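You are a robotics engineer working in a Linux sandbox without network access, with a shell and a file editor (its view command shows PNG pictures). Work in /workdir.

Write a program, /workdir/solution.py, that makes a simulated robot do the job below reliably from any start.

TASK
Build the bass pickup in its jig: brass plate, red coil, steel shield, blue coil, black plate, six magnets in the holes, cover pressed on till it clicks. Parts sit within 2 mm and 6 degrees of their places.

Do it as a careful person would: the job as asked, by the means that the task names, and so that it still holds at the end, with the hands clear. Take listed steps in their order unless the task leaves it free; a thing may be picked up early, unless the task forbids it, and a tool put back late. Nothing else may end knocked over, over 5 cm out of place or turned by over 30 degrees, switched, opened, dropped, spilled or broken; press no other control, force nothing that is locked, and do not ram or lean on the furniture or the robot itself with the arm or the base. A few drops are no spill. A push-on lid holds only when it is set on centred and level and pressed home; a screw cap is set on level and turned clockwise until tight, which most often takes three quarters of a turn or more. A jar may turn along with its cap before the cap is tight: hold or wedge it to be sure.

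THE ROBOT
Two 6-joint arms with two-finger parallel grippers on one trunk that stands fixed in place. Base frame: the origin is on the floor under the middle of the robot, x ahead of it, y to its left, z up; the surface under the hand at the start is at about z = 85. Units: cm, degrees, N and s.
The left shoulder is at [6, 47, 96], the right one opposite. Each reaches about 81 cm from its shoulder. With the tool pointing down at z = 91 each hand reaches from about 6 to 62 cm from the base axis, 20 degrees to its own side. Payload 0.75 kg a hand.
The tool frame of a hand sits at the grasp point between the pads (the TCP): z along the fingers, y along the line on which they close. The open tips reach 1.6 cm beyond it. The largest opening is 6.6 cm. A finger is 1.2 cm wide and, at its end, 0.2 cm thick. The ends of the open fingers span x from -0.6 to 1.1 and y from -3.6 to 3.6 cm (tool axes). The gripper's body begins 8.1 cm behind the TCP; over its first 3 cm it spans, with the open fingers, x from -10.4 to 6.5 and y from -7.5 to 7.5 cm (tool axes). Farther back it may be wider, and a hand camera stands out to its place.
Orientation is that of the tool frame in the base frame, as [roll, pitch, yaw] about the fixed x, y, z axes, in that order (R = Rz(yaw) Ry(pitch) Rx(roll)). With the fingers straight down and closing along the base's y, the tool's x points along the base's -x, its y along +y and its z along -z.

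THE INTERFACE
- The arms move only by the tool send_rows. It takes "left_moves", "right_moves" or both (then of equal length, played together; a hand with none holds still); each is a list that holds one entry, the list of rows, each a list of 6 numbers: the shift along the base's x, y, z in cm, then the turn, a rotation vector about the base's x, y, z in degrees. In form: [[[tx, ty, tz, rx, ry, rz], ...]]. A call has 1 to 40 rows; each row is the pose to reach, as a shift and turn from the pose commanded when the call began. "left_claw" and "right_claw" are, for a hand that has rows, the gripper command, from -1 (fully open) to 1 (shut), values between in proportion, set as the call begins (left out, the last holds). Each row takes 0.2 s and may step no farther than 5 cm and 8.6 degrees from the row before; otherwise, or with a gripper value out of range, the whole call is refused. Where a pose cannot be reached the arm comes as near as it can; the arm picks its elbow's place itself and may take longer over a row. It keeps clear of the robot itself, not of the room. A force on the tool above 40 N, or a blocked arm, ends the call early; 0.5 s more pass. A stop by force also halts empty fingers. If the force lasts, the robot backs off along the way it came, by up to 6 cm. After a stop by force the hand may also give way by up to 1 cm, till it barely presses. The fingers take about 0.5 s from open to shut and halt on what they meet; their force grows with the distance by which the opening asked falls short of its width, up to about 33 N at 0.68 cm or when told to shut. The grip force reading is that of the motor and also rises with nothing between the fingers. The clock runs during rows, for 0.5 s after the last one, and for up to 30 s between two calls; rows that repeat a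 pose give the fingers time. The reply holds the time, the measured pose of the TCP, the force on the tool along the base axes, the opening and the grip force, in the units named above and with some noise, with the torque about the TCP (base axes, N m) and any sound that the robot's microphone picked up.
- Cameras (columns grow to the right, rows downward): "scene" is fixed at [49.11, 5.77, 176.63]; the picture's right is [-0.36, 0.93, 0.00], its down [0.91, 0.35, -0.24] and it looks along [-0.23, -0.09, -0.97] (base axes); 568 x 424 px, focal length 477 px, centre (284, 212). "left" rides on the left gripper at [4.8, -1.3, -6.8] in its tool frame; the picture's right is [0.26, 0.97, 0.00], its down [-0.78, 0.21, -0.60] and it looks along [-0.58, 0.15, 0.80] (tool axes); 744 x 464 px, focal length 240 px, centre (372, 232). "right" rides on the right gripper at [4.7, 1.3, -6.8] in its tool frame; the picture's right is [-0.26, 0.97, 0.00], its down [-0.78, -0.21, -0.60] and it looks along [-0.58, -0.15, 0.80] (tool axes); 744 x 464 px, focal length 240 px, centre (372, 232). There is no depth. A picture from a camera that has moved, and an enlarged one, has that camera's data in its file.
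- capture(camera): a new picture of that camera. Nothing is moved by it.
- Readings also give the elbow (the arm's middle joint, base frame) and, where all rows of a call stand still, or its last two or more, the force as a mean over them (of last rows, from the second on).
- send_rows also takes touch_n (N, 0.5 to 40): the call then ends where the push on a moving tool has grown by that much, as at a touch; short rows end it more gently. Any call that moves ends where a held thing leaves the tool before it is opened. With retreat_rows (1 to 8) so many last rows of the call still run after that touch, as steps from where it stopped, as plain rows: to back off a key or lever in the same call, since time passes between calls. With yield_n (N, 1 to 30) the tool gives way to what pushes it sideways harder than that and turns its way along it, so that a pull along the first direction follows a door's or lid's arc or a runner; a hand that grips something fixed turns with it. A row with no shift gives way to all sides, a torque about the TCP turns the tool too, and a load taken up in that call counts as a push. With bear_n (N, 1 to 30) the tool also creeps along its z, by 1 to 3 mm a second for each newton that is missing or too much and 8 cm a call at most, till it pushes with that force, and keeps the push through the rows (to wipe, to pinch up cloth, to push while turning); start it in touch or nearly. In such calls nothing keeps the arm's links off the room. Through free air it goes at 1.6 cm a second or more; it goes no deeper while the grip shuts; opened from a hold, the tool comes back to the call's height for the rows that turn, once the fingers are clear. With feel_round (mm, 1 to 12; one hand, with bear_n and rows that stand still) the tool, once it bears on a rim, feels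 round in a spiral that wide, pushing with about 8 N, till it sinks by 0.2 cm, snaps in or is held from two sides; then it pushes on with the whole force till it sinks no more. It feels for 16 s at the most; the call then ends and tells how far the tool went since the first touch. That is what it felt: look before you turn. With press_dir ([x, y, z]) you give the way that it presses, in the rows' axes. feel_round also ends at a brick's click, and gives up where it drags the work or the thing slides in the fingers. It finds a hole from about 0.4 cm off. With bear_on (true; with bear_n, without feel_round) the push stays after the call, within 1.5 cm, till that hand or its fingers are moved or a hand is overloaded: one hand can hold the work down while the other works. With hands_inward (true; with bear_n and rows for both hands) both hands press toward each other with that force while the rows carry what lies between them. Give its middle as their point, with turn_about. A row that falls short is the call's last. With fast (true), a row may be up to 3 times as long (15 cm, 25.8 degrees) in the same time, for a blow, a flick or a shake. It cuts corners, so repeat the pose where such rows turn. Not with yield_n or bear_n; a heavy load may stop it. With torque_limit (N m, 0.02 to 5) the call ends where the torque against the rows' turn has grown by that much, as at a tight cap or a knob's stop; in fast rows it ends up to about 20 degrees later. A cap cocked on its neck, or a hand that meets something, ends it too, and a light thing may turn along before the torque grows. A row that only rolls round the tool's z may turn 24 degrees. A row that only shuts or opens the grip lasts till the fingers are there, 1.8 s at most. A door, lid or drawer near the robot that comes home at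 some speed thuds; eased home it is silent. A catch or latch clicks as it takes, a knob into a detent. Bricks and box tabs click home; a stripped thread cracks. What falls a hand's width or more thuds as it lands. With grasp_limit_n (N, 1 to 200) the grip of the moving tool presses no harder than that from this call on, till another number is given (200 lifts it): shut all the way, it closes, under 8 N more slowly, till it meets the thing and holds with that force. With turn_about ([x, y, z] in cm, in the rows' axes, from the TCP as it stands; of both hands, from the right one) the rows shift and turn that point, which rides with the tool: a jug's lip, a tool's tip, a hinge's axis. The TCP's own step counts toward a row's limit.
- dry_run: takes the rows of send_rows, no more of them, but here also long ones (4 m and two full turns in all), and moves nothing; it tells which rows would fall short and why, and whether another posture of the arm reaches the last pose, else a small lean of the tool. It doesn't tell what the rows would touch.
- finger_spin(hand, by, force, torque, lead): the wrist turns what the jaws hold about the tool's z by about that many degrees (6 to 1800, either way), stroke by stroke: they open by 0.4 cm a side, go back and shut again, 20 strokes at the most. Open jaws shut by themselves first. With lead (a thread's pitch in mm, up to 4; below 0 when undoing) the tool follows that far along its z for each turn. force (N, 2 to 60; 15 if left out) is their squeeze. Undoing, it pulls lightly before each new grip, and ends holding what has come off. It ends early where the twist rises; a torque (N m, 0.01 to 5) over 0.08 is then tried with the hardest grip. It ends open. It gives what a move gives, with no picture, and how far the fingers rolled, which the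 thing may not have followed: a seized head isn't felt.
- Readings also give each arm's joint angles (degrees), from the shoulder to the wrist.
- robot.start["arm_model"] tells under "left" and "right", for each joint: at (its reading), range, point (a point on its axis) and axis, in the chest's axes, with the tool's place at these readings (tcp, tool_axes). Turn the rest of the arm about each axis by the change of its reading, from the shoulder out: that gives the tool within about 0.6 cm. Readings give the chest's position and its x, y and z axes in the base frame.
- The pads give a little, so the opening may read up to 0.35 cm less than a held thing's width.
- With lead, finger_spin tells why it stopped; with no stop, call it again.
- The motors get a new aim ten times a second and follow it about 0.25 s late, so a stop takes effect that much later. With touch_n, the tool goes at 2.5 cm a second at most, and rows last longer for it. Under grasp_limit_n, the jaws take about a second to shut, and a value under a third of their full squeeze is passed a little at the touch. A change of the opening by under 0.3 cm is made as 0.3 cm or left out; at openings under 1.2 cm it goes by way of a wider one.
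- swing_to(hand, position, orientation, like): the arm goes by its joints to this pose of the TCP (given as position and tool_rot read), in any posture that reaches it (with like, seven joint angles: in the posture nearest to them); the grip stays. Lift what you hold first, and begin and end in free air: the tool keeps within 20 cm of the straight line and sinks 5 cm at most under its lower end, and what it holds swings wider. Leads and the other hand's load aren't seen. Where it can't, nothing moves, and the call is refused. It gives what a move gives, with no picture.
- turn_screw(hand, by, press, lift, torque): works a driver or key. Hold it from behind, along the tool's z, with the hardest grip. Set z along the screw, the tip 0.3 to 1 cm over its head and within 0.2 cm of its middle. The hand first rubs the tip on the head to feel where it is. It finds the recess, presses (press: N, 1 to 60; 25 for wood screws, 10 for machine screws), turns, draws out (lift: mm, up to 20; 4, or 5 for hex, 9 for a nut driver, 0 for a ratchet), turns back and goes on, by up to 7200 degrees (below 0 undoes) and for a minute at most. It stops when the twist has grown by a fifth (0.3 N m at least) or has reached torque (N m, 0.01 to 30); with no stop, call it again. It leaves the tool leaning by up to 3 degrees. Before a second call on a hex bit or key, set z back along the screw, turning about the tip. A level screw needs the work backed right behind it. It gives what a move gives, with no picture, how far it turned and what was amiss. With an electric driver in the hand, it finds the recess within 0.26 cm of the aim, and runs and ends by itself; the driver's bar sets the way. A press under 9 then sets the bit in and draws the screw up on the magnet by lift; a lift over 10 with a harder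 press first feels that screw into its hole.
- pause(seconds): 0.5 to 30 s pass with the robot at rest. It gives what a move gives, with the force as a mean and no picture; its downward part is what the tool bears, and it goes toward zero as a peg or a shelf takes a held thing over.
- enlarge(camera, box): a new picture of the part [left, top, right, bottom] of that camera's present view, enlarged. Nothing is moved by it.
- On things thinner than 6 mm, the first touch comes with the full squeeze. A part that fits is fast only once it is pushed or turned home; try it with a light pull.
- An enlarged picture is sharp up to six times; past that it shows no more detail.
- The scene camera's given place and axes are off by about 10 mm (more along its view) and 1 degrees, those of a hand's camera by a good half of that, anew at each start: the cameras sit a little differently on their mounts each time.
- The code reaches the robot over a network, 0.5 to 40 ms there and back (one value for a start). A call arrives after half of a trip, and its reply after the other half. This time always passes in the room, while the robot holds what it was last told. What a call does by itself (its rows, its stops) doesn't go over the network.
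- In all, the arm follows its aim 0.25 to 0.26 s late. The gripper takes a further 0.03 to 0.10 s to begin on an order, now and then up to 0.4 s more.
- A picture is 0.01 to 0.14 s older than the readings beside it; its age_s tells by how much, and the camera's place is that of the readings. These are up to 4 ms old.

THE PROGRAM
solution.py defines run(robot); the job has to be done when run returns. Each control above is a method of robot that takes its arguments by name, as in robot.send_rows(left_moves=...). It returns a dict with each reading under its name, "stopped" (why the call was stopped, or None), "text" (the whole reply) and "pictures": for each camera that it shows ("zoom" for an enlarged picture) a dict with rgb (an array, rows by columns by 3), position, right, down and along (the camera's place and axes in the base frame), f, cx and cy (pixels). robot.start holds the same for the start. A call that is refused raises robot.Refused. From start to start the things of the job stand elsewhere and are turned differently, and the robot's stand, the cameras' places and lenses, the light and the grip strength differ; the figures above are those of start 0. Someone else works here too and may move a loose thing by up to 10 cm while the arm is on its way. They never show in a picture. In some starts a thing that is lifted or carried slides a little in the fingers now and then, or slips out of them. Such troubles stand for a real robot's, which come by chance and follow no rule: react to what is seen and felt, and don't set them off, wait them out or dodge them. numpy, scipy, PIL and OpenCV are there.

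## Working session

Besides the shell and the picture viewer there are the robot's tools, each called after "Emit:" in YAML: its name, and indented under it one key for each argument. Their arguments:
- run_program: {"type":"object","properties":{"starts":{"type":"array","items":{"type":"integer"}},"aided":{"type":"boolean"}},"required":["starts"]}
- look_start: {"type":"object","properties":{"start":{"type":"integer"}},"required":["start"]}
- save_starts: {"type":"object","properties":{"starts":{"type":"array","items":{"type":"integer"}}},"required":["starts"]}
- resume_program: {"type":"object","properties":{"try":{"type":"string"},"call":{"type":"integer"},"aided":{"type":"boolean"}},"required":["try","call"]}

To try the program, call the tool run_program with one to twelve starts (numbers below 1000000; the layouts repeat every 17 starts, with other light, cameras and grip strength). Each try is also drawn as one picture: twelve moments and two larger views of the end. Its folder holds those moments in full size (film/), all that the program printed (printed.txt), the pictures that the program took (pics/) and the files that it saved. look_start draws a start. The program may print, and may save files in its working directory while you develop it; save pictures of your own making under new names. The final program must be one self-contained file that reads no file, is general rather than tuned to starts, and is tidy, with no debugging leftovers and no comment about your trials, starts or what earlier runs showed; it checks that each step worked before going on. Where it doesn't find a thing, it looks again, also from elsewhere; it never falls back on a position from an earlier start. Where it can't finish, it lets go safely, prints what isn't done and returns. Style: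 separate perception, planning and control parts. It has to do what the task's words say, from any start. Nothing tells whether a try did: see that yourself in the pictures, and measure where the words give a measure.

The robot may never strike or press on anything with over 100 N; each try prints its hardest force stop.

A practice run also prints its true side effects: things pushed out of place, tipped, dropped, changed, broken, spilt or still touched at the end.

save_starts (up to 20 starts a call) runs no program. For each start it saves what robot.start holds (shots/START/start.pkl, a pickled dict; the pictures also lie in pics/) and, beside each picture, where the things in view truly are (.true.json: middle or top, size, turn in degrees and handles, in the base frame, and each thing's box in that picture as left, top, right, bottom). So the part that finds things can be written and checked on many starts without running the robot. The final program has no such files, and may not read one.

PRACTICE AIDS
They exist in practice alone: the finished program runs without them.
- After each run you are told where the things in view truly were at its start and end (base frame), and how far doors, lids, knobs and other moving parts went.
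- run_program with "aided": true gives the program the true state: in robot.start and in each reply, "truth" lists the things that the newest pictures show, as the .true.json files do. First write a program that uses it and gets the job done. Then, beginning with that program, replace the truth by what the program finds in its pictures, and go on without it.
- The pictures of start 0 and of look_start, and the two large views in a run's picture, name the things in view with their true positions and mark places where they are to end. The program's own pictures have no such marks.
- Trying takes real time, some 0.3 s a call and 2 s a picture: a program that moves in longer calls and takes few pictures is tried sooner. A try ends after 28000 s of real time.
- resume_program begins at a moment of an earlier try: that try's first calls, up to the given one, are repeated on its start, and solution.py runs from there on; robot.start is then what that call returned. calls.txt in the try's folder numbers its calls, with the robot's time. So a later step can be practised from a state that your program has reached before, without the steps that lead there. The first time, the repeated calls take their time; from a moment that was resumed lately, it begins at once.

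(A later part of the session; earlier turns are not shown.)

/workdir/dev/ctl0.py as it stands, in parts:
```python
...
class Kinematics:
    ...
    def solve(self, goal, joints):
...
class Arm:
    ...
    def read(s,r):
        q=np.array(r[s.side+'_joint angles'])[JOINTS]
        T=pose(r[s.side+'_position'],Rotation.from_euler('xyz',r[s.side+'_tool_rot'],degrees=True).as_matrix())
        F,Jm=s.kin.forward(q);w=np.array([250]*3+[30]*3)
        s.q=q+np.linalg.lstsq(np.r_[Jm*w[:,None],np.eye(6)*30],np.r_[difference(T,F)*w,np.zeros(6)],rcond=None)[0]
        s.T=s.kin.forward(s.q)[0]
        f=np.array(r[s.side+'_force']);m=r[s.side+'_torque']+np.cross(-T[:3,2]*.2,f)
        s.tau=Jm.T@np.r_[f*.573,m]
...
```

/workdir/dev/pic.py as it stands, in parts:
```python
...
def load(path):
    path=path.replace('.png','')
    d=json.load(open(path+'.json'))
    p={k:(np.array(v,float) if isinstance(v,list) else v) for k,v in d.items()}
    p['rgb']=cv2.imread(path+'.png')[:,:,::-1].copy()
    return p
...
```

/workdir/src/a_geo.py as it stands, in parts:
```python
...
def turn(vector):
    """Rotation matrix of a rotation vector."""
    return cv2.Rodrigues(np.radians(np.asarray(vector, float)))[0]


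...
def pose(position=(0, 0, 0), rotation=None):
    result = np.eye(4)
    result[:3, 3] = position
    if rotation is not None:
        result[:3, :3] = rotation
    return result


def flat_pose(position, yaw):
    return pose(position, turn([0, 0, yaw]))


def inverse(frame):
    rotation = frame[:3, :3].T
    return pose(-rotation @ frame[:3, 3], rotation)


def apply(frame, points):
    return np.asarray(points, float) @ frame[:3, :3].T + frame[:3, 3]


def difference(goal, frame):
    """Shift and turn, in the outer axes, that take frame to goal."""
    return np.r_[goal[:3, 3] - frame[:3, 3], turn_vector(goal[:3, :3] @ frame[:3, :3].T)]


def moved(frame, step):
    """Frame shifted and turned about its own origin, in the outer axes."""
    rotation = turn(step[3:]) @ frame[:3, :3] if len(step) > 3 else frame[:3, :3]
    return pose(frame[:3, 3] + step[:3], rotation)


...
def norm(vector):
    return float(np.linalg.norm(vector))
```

View /workdir/dev/a.png

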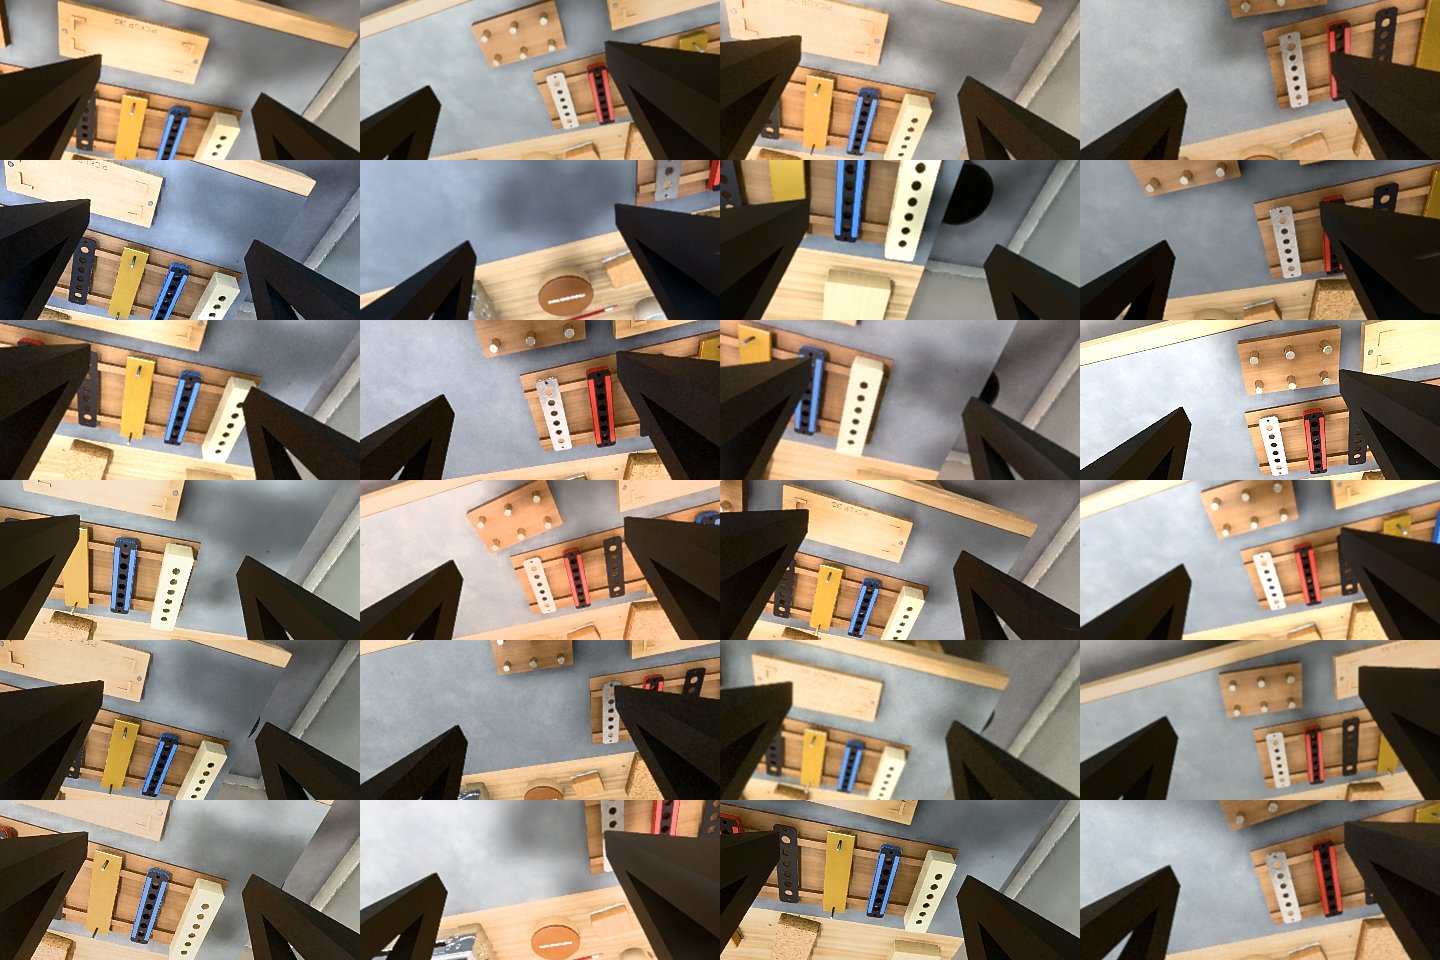

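```bash
cd /workdir && cat > src/b_shapes.py <<'EOF'

# ======================================================================================
# What the things look like. A thing's frame sits in the middle of its underside, with x
# along its length and z up.
# ======================================================================================

BENCH = 85.0
SAMPLE = 0.06                       # spacing of the points along a modelled edge
HOLES = (np.arange(6) - 2.5) * 1.7  # places of the magnet holes along a part
PIN_X, PIN_RADIUS, PIN_TOP = 5.6, 0.19, 2.9
MAGNET_RADIUS, MAGNET_LENGTH = 0.475, 2.8
SOCKETS = [(x, y, 0.5) for y in (-1.9, 1.9) for x in (-4.0, 0.0, 4.0)]


class Shape:
    """The edges by which a thing is recognised and the blocks with which it hides others."""

    def __init__(self, length, width, height):
        self.size = np.array([length, width, height])
        self.edges = np.zeros((0, 12))  # point, tangent, wall's normal, wall's height, trust, at foot
        self.posts = []                 # upright cylinders: x, y, radius, foot, top
        self.blocks = []                # lowest and highest corner

    def add(self, points, tangents, wall, trust, foot_trust=0.0):
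        """Edges that run anticlockwise round a face, with a wall of that height below."""
        count = len(points)
        normals = np.cross(tangents, [0, 0, 1])
        top = np.c_[points, tangents, normals, np.tile([wall, trust, 0], (count, 1))]
        foot = np.c_[points - [0, 0, wall], tangents, normals, np.tile([-wall, foot_trust, 1], (count, 1))]
        self.edges = np.vstack([self.edges] + [top] * (trust > 0) + [foot] * (foot_trust > 0))

    def line(self, start, end, wall=0.0, trust=1.0, foot_trust=0.0):
        start, end = np.array(start, float), np.array(end, float)
        count = max(1, round(norm(end - start) / SAMPLE))
        points = start + np.outer((np.arange(count) + 0.5) / count, end - start)
        self.add(points, np.tile((end - start) / norm(end - start), (count, 1)), wall, trust, foot_trust)

    def arc(self, centre, radius, first=0, last=360, wall=0.0, trust=1.0, foot_trust=0.0):
        count = max(1, round(radius * np.radians(abs(last - first)) / SAMPLE))
        angles = np.radians(first + (last - first) * (np.arange(count) + 0.5) / count)
        outward = np.c_[np.cos(angles), np.sin(angles), np.zeros(count)]
        tangents = np.sign(last - first) * np.cross([0, 0, 1], outward)
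        self.add(np.array(centre) + radius * outward, tangents, wall, trust, foot_trust)

    def hole(self, centre, radius, wall, trust=1.0):
        self.arc(centre, radius, 360, 0, wall, trust)

    def outline(self, centre, length, width, corner=0.0, wall=0.0, trust=1.0, foot_trust=0.0):
        inset = max(corner, 0.08)
        for quarter in range(4):
            frame = flat_pose(centre, 90 * quarter)
            out, along = (length / 2, width / 2) if quarter % 2 == 0 else (width / 2, length / 2)
            self.line(*apply(frame, [[out, inset - along, 0], [out, along - inset, 0]]), wall, trust, foot_trust)
            if corner:
                middle = apply(frame, [out - corner, along - corner, 0])
                self.arc(middle, corner, 90 * quarter, 90 * quarter + 90, wall, trust, foot_trust)

    def block(self, x, y, length, width, foot, top):
        self.blocks.append([[x - length / 2, y - width / 2, foot], [x + length / 2, y + width / 2, top]])

    def post(self, x, y, radius, foot, top):
        self.posts.append((x, y, radius, foot, top))
        self.block(x, y, 1.7 * radius, 1.7 * radius, foot, top)


def layer_shape(height, foot_trust=0.0, stripes=False):
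    shape = Shape(12.2, 2.7, height)
    shape.outline((0, 0, height), 12.2, 2.7, 0.5, height, foot_trust=foot_trust)
    shape.block(0, 0, 12.2, 2.7, 0, height)
    for x in HOLES:
        shape.hole((x, 0, height), 0.51, height)
    for side in (-1, 1):
        shape.hole((side * PIN_X, 0, height), 0.23, height)
        if stripes:
            shape.outline((0, side * 0.97, height), 10.4, 0.58)
    return shape


def brass_shape():
    shape = Shape(13.2, 3.4, 0.3)
    shape.outline((0, 0, 0.3), 13.2, 3.4, 0, 0.3, foot_trust=0.5)
    shape.block(0, 0, 13.2, 3.4, 0, 0.3)
    for side in (-1, 1):
        shape.post(side * PIN_X, 0, PIN_RADIUS, 0.3, PIN_TOP - 0.25)
    return shape


def cover_shape():
    shape = Shape(13.0, 3.4, 2.7)
    shape.outline((0, 0, 2.7), 13.0, 3.4, 0.3, 2.7, foot_trust=0.5)
    shape.block(0, 0, 13.0, 3.4, 0, 2.7)
    for x in HOLES:
        shape.hole((x, 0, 2.7), 0.53, 0.15)
    return shape


def magnet_shape():
    shape = Shape(2 * MAGNET_RADIUS, 2 * MAGNET_RADIUS, MAGNET_LENGTH)
    shape.arc((0, 0, MAGNET_LENGTH - 0.08), MAGNET_RADIUS, wall=2.7)
    shape.arc((0, 0, MAGNET_LENGTH), MAGNET_RADIUS - 0.08, trust=0.5)
    shape.post(0, 0, MAGNET_RADIUS, 0.1, MAGNET_LENGTH - 0.1)
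    return shape


def jig_shape():
    shape = Shape(17.0, 6.4, 1.0)
    shape.outline((0, 0, 1.0), 17.0, 6.4, 0, 1.0)
    shape.block(0, 0, 17.0, 6.4, 0, 1.0)
    for end in (-1, 1):
        shape.arc((end * 7.87, 0, 1.03), 0.35)
        for side in (-1, 1):
            for x, y, length, width in ((6.92, 1.36, 0.4, 1.62), (6.11, 1.97, 1.22, 0.4)):
                shape.outline((end * x, side * y, 1.3), length, width, 0, 0.3, 0.3)
                shape.block(end * x, side * y, length, width, 1.0, 1.3)
    return shape


def parts_rack_shape():
    shape = Shape(38.0, 13.6, 1.3)
    shape.outline((0, 0, 0.4), 38.0, 13.6, 0, 0.4)
    shape.block(0, 0, 38.0, 13.6, 0, 0.4)
    for side in (-1, 1):
        shape.outline((0, side * 4.2, 1.3), 38.0, 1.0, 0, 0.9, 0.6)
        shape.block(0, side * 4.2, 38.0, 1.0, 0.4, 1.3)
    return shape


def magnet_rack_shape():
    shape = Shape(11.6, 6.8, 1.4)
    shape.outline((0, 0, 1.4), 11.6, 6.8, 0, 1.4)
    shape.block(0, 0, 11.6, 6.8, 0, 1.4)
    return shape


SHAPES = {
    'jig': jig_shape(),
    'parts rack': parts_rack_shape(),
    'magnet rack': magnet_rack_shape(),
    'brass plate': brass_shape(),
    'red coil': layer_shape(1.0, stripes=True),
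    'steel shield': layer_shape(0.2),
    'blue coil': layer_shape(1.0, stripes=True),
    'black plate': layer_shape(0.2, foot_trust=1.0),
    'cover': cover_shape(),
    'magnet': magnet_shape(),
}

EOF
cat > src/c_vision.py <<'EOF'

# ======================================================================================
# Perception, part 1: fitting modelled edges to pictures.
# ======================================================================================

class Thing:
    """A shape at a pose; doubt is the spread of that pose's shift and turn."""

    def __init__(self, name, frame, doubt=(0, 0, 0, 0, 0, 0), shape=None):
        self.name = name
        self.shape = shape or SHAPES[name]
        self.frame = frame
        self.doubt = np.array(doubt, float)
        self.seen = 0.0     # length of its edges in view at the last fit, in pixels
        self.support = 0.0  # share of that length which the picture bore out


class View:
    """One picture, ready for the search for edges."""

    def __init__(self, picture):
        axes = np.array([picture['right'], picture['down'], picture['along']], float).T
        self.camera = pose(picture['position'], Rotation.from_matrix(axes).as_matrix())
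        self.focal = float(picture['f'])
        self.centre = np.array([picture['cx'], picture['cy']], float)
        self.rgb = np.asarray(picture['rgb'], np.uint8)
        self.size = np.array(self.rgb.shape[1::-1])
        self.free = np.ones(self.rgb.shape[:2], np.uint8)
        smooth = cv2.GaussianBlur(self.rgb.astype(np.float32), (0, 0), 0.8)
        scale = 1 / (8 * (40 + 0.4 * cv2.GaussianBlur(smooth.mean(axis=2), (0, 0), 3)))[..., None]
        across = cv2.Sobel(smooth, cv2.CV_32F, 1, 0) * scale
        down = cv2.Sobel(smooth, cv2.CV_32F, 0, 1) * scale
        # Squared contrast, with the edge's direction as a doubled angle.
        self.contrast = np.dstack([(across ** 2 - down ** 2).sum(axis=2), 2 * (across * down).sum(axis=2)])

    def pixels(self, local):
        return self.centre + self.focal * local[..., :2] / np.maximum(local[..., 2:], 0.05)

    def project(self, points, camera):
        return self.pixels(apply(inverse(camera), points))

    def sample(self, image, pixels):
        grid = (pixels - 0.5).astype(np.float32)
        return cv2.remap(image, grid[..., 0], grid[..., 1], cv2.INTER_LINEAR, borderMode=cv2.BORDER_CONSTANT)

    def shows(self, pixels, margin=3):
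        inside = np.all((pixels > margin) & (pixels < self.size - margin), axis=-1)
        cells = np.clip(pixels, 0, self.size - 1).astype(int)
        return inside & (self.free[cells[..., 1], cells[..., 0]] > 0)

    def blank(self, corners):
        cv2.fillPoly(self.free, [np.clip(corners, -5000, 5000).astype(np.int32)], 0)

    def field(self, blur):
        """Edge directions, all of about equal strength, spread over that many pixels."""
        strength = np.linalg.norm(self.contrast, axis=2, keepdims=True)
        return cv2.GaussianBlur(self.contrast / (strength + 0.06 ** 2) * self.free[..., None], (0, 0), blur)

    def nearest_edges(self, pixels, normals, reach):
        """Offset along each normal to the likeliest edge, and how clear that edge is."""
        steps = np.arange(-np.ceil(reach) - 1, np.ceil(reach) + 1.1, 0.5 if reach < 4 else 1.0)
        contrast = self.sample(self.contrast, pixels[:, None] + steps[:, None] * normals[:, None])
        strength = np.sqrt(np.maximum(0, np.einsum('nsk,nk->ns', contrast, doubled(normals))))
        before, here, after = strength[:, :-2], strength[:, 1:-1], strength[:, 2:]
        clear = np.where((here >= before) & (here > after), here ** 2 / (here ** 2 + 0.05 ** 2), 0)
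        best = np.argmax(clear * np.sqrt(here) * np.exp(-0.5 * (steps[1:-1] / (0.6 * reach)) ** 2), axis=1)
        rows = np.arange(len(pixels))
        before, here, after = before[rows, best], here[rows, best], after[rows, best]
        between = np.clip(0.5 * (after - before) / (2 * here - before - after + 1e-9), -0.5, 0.5)
        return steps[best + 1] + between * (steps[1] - steps[0]), clear[rows, best]


def doubled(normals):
    return np.stack([normals[..., 0] ** 2 - normals[..., 1] ** 2, 2 * normals[..., 0] * normals[..., 1]], axis=-1)


def hidden(points, eye, thing, margin):
    """Whether the thing's blocks, grown by the margin, stand between the eye and each point."""
    if not thing.shape.blocks:
        return np.zeros(len(points), bool)
    inward = inverse(thing.frame)
    start = apply(inward, eye)
    rays = apply(inward, points) - start
    blocks = np.array(thing.shape.blocks) + np.outer([-1, 1], [margin, margin, -0.02]) - start
    cuts = blocks[None] / np.where(np.abs(rays) < 1e-9, 1e-9, rays)[:, None, None]
    enter, leave = cuts.min(axis=2).max(axis=2), cuts.max(axis=2).min(axis=2)
    return np.any((enter < leave) & (enter < 1) & (leave > 0), axis=1)


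def post_edges(shape, eye):
    """The outlines that the shape's cylinders show to an eye given in its frame."""
    rows = []
    for x, y, radius, foot, top in shape.posts:
        heights = np.arange(foot + SAMPLE, top, SAMPLE)
        distance = np.hypot(eye[0] - x, eye[1] - y)
        if distance > 1.5 * radius:
            for side in (-1, 1):
                angle = np.arctan2(eye[1] - y, eye[0] - x) + side * np.arccos(radius / distance)
                edge = np.tile([x + radius * np.cos(angle), y + radius * np.sin(angle), 0,
                                0, 0, 1, 0, 0, 0, 0, 1, 0], (len(heights), 1))
                edge[:, 2] = heights
                rows.append(edge)
    return rows


def image_normals(view, camera, points, tangents):
    """Pixels of the points, the edges' normals there and the pixels that one sample spans."""
    pixels = view.project(points, camera)
    along = view.project(points + SAMPLE * tangents, camera) - pixels
    span = np.linalg.norm(along, axis=1) + 1e-9
    return pixels, along[:, ::-1] * [1, -1] / span[:, None], span


def visible_edges(view, camera, thing, others, spacing=2.5):
    """Points, tangents and weights of the thing's edges that can be told apart in the view."""
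    eye = apply(inverse(thing.frame), camera[:3, 3])
    edges = np.vstack([thing.shape.edges] + post_edges(thing.shape, eye))
    local_camera = inverse(thing.frame) @ camera
    pixels, normals, span = image_normals(view, local_camera, edges[:, :3], edges[:, 3:6])
    wall = np.abs(np.sum(normals * (view.project(edges[:, :3] - np.outer(edges[:, 9], [0, 0, 1]), local_camera)
                                    - pixels), axis=1))
    facing = np.sum(edges[:, 6:9] * (eye - edges[:, :3]), axis=1) > 0
    usable = np.where(edges[:, 11] > 0, facing & ((wall > 3.5) | (edges[:, 10] >= 1)),
                      ~facing | (wall < 0.7) | (wall > 3.5))
    usable &= view.shows(pixels) & (apply(inverse(local_camera), edges[:, :3])[:, 2] > 1)
    chosen = np.flatnonzero(usable)
    travelled = np.cumsum(np.minimum(span[chosen], spacing)) // spacing
    edges = edges[chosen[np.diff(travelled, prepend=0) > 0]]
    points = apply(thing.frame, edges[:, :3])
    shown = ~hidden(points, camera[:3, 3], thing, -0.15)
    for other in others:
        if other is not thing:
            shown &= ~hidden(points, camera[:3, 3], other, 0.08)
    return edges[shown, :3], edges[shown, 3:6], edges[shown, 10]


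def measure(view, camera, frame, edges, reach):
    """Pixel offsets of the edges, their weights, and the offsets' change with a shift of each point."""
    points, tangents = apply(frame, edges[0]), edges[1] @ frame[:3, :3].T
    pixels, normals, _ = image_normals(view, camera, points, tangents)
    offsets, clear = view.nearest_edges(pixels, normals, reach)
    local = apply(inverse(camera), points)
    slope = np.c_[normals, -np.sum(normals * local[:, :2], axis=1) / local[:, 2]] * view.focal / local[:, 2:]
    return points, offsets, clear * edges[2], slope @ camera[:3, :3].T


def fit(views, camera, camera_doubt, things, blockers=(), reaches=(6, 4, 2.5, 2, 1.5)):
    """Adjust the camera and the things, each within its doubt, till their edges match the views.

    The views share one camera. Returns the camera; the things are changed in place.
    """
    frames = [camera] + [thing.frame for thing in things]
    priors = list(frames)
    doubt = np.concatenate([camera_doubt] + [thing.doubt for thing in things])
    stiffness = 1 / np.maximum(doubt, 1e-5) ** 2
    for index, reach in enumerate(reaches):
        if index in (0, len(reaches) - 2):
            edges = [[visible_edges(view, frames[0], thing, list(things) + list(blockers)) for view in views]
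                     for thing in things]
        rows, offsets, weights, owners = [], [], [], []
        for number in range(len(things)):
            for view, shown in zip(views, edges[number]):
                if len(shown[0]):
                    frame = frames[number + 1]
                    points, offset, weight, slope = measure(view, frames[0], frame, shown, reach)
                    row = np.zeros((len(points), len(doubt)))
                    row[:, :6] = -np.c_[slope, np.radians(np.cross(points - frames[0][:3, 3], slope))]
                    row[:, 6 * number + 6:6 * number + 12] = np.c_[
                        slope, np.radians(np.cross(points - frame[:3, 3], slope))]
                    rows.append(row), offsets.append(offset), weights.append(weight)
                    owners.append(np.c_[np.full(len(points), number), shown[2]])
        if not rows:
            for thing in things:
                thing.seen = thing.support = 0.0
            return camera
        rows, offsets, weights, owners = map(np.concatenate, (rows, offsets, weights, owners))
        pull = stiffness * np.concatenate([difference(prior, frame) for prior, frame in zip(priors, frames)])
        step = np.zeros(len(doubt))
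        for width in (0.7, 0.45, 0.3):
            robust = weights / (1 + ((offsets - rows @ step) / (width * reach)) ** 2) ** 2 / 1.5 ** 2
            step = np.linalg.solve(rows.T @ (rows * robust[:, None]) + np.diag(stiffness),
                                   rows.T @ (robust * offsets) + pull)
        frames = [moved(frame, part) for frame, part in zip(frames, step.reshape(-1, 6))]
        for thing, frame in zip(things, frames[1:]):
            thing.frame = frame
    agreed = weights * (np.abs(offsets - rows @ step) < 1.0)
    for number, thing in enumerate(things):
        own = owners[:, 0] == number
        thing.seen = 2.5 * owners[own, 1].sum()
        thing.support = agreed[own].sum() / max(owners[own, 1].sum(), 1.0)
    return frames[0]


def best_motions(view, camera, things, blockers, motions, blur, count=1):
    """The rigid motions of all the things together under which their edges match best."""
    points, tangents, weights = [], [], []
    for thing in things:
        edges = visible_edges(view, camera, thing, list(things) + list(blockers), spacing=3.0)
        points.append(apply(thing.frame, edges[0]))
        tangents.append(edges[1] @ thing.frame[:3, :3].T)
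        weights.append(edges[2])
    keep = slice(None, None, 1 + sum(map(len, points)) // 300)
    points, tangents, weights = (np.concatenate(part)[keep] for part in (points, tangents, weights))
    if len(points) < 5:
        return [np.eye(4)]
    directions = doubled(image_normals(view, camera, points, tangents)[1]) * weights[:, None]
    field, scores = view.field(blur), []
    for batch in np.array_split(inverse(camera) @ motions, 1 + len(motions) // 2000):
        local = points @ batch[:, :3, :3].transpose(0, 2, 1) + batch[:, None, :3, 3]
        scores.append(np.einsum('mnk,nk->m', view.sample(field, view.pixels(local)), directions))
    scores, best = np.concatenate(scores), []
    probes = points[::max(1, len(points) // 8)]
    landing = view.project(probes @ motions[:, :3, :3].transpose(0, 2, 1) + motions[:, None, :3, 3], camera)
    for _ in range(count):
        top = np.argmax(scores)
        best.append(motions[top])
        scores[np.linalg.norm(landing - landing[top], axis=2).mean(axis=1) < 4 * blur] = -np.inf
    return best


def motion_grid(centre, spans, steps, axes=np.eye(3)):
    """All shifts along, and turns about, the axes through the centre, within the six spans."""
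    ranges = [np.arange(-round(span / step), round(span / step) + 1) * step if span else [0.0]
              for span, step in zip(spans, steps)]
    grid = np.stack(np.meshgrid(*ranges, indexing='ij'), axis=-1).reshape(-1, 6)
    motions = np.tile(np.eye(4), (len(grid), 1, 1))
    motions[:, :3, :3] = Rotation.from_rotvec(grid[:, 3:] @ axes.T, degrees=True).as_matrix()
    motions[:, :3, 3] = centre + grid[:, :3] @ axes.T - motions[:, :3, :3] @ centre
    return motions

EOF
cat > dev/common.py <<'EOF'
import sys,pickle,json,time,glob
def src(*names):
    return '\n'.join(open(f).read() for n in names for f in sorted(glob.glob('/workdir/src/%s*.py'%n)))
def draw(view,camera,things,blockers=(),s=2,gamma=1):
    im=cv2.resize((255*(view.rgb/255.)**gamma).astype(np.uint8),None,fx=s,fy=s,interpolation=cv2.INTER_CUBIC)
    for t in things:
        e=visible_edges(view,camera,t,list(things)+list(blockers))
        if not len(e[0]): continue
        pts,off,w,_=measure(view,camera,t.frame,e,2)
        for p,o,ww in zip(view.project(pts,camera),off,w/e[2]):
            c=(0,255,0) if abs(o)<1 and ww>.3 else (255,0,255)
            cv2.circle(im,(int((p[0]*s-.5)*16),int((p[1]*s-.5)*16)),12,c,-1,cv2.LINE_AA,4)
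    return im
def save(ims,fn,cols=2):
    h=max(i.shape[0] for i in ims);w=max(i.shape[1] for i in ims)
    ims=[np.pad(i,((0,h-i.shape[0]),(0,w-i.shape[1]),(0,0))) for i in ims]
    ims+= [0*ims[0]]*(-len(ims)%cols)
    cv2.imwrite(fn,np.vstack([np.hstack(ims[k:k+cols]) for k in range(0,len(ims),cols)])[:,:,::-1])
def truth(i):
    T={}
    for c in ['scene','left','right']:
        for t in json.load(open(f'/workdir/shots/{i}/pics/000_{c}.true.json'))['things']: T[(t['name'],tuple(t['centre']))]=t
    out=[]
    for t in T.values():
        n={'pole magnet':'magnet','pickup cover':'cover','pickup parts rack':'parts rack'}.get(t['name'],t['name'])
        if n in SHAPES: out.append(Thing(n,flat_pose([t['centre'][0],t['centre'][1],t['foot_top_z'][0]],t['yaw'])))
    return out
EOF
cat > dev/fing.py <<'EOF'
exec(open('dev/common.py').read());exec(src('a','b','c'))
from scipy.optimize import least_squares as ls
np.set_printoptions(precision=3,suppress=True,linewidth=200)
def nominal(side):
    s=1 if side=='right' else -1
    R=np.array([[-0.2556*s,0.9667,0],[-0.7760,-0.2052*s,-0.5965],[-0.5766,-0.1525*s,0.8026]]).T
    return pose([4.8,1.3*s,-6.8],Rotation.from_matrix(R).as_matrix())
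# A(x), B(x), ztip, line1 end (x,y) at z=-2.5 rel tip, line2 start y, line2 end(x,y)
G=np.array([.95,0,.0,-.85,.25,.15,1.45,1.3,.02,.3])
def lines(G,op):
    out=[]
    for s in(-1,1):
        y=lambda v:s*(op/2+v)
        out+=[([G[0],y(G[8]),1.6],[G[1],y(G[8]),1.6+G[2]],.1,.9),([G[1],y(G[8]),1.6+G[2]],[G[3],y(G[4]),-.9],.05,1.5),([G[0],y(G[5]),1.6],[G[6],y(G[7]),-.9],.05,.85)]
    return out
def pts(G,op):
    P=[];T=[]
    for a,b,t0,t1 in lines(G,op):
        a=np.array(a);b=np.array(b);n=int((t1-t0)*norm(b-a)/SAMPLE) if t1<.95 and t0>.08 else int((t1-t0)*45)
        n=12 if t0>.08 else n
        P.append(a+np.outer(np.linspace(t0,t1,n),b-a));T.append(np.tile((b-a)/norm(b-a),(n,1)))
    return np.vstack(P),np.vstack(T)
def shape(G,op):
    sh=Shape(0,0,0);P,T=pts(G,op);sh.add(P,T,0,1);return sh
data=[]
for i in range(17):
    d=pickle.load(open(f'shots/{i}/start.pkl','rb'))
    for side in('left','right'): data.append([(i,side),View(d['pictures'][side]),d[side+'_opening']])
for p in pickle.load(open('runs/005_start0/pics.pkl','rb'))[:6]:
    if p['opening']>2: data.append([(0,'right'),View(p),p['opening']])
cams={}
for key,v,op in data:
    if key in cams: continue
    t=Thing('f',np.eye(4),shape=shape(G,op));c=nominal(key[1])
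    m=best_motions(v,c,[t],[],motion_grid(np.zeros(3),[1.3,1.3,1.6,0,0,0],[.1,.1,.2,1,1,1],c[:3,:3]),2)[0]
    cams[key]=fit([v],inverse(m)@c,[.3,.3,.3,.5,.5,.5],[t])
keys=list(cams)
for it in range(4):
    M=[]
    for key,v,op in data:
        P,T=pts(G,op);px,n,_=image_normals(v,cams[key],P,T);off,cl=v.nearest_edges(px,n,3 if it<2 else 2)
        M.append((px+n*off[:,None],n,np.sqrt(cl*v.shows(px))))
    def f(x):
        g=x[:10];r=[]
        cs={k:moved(nominal(k[1]),x[10+6*j:16+6*j]) for j,k in enumerate(keys)}
        for (key,v,op),(u,n,w) in zip(data,M): r.append(w*np.sum(n*(v.project(pts(g,op)[0],cs[key])-u),1))
        return np.concatenate(r+[x[10:]/np.tile([.5,.5,.5,.5,.5,.5],len(keys)),(g-G)*.1])
    x0=np.r_[G,np.concatenate([difference(cams[k],nominal(k[1])) for k in keys])]
    r=ls(f,x0,loss='soft_l1',f_scale=.5,max_nfev=12);G=r.x[:10];X=r.x[10:].reshape(-1,6)
    cams={k:moved(nominal(k[1]),X[j]) for j,k in enumerate(keys)}
    print(G,np.median(np.abs(r.fun)))
print(X.mean(0),X.std(0));print(X[:6]);print(X[0::2].mean(0),X[1::2].mean(0))
pickle.dump(cams,open('dev/cams.pkl','wb'))
save([draw(v,cams[k],[Thing('f',np.eye(4),shape=shape(G,op))],s=1,gamma=.6)[120:440,100:650] for k,v,op in data[:4]+data[-4:]],'dev/a.png')
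EOF
time python3 dev/fing.py
```

```text
[ 0.713 -0.249 -0.006 -1.134  0.261  0.235  1.238  1.289  0.018  0.3  ] 0.11764933312904058
[ 0.715 -0.25  -0.004 -1.137  0.263  0.233  1.237  1.296  0.018  0.3  ] 0.10650919088226654
[ 0.714 -0.25  -0.006 -1.136  0.263  0.233  1.238  1.294  0.018  0.3  ] 0.10526724304963328
[ 0.714 -0.25  -0.007 -1.136  0.263  0.233  1.238  1.294  0.018  0.3  ] 0.10403067058465673
[ 0.018  0.1   -0.075 -0.033 -0.024  0.002] [0.383 0.384 0.519 0.328 0.397 0.519]
[[ 0.333  0.111  0.572  0.875  0.112  1.801]
 [-0.358  0.448  0.585 -0.229  0.491  0.267]
 [-0.119 -0.    -0.191 -0.039  1.082 -0.075]
 [ 0.799 -0.399 -1.072 -0.695 -0.202  0.231]
 [-0.284  0.052 -0.591 -0.176 -0.195 -0.701]
 [-0.218  0.002  0.254  0.247 -1.045  0.13 ]]
[ 0.023  0.172 -0.08  -0.095  0.047 -0.094] [ 0.014  0.028 -0.069  0.029 -0.095  0.099]
real	1m14.191s
user	1m19.637s
sys	0m0.967s
```

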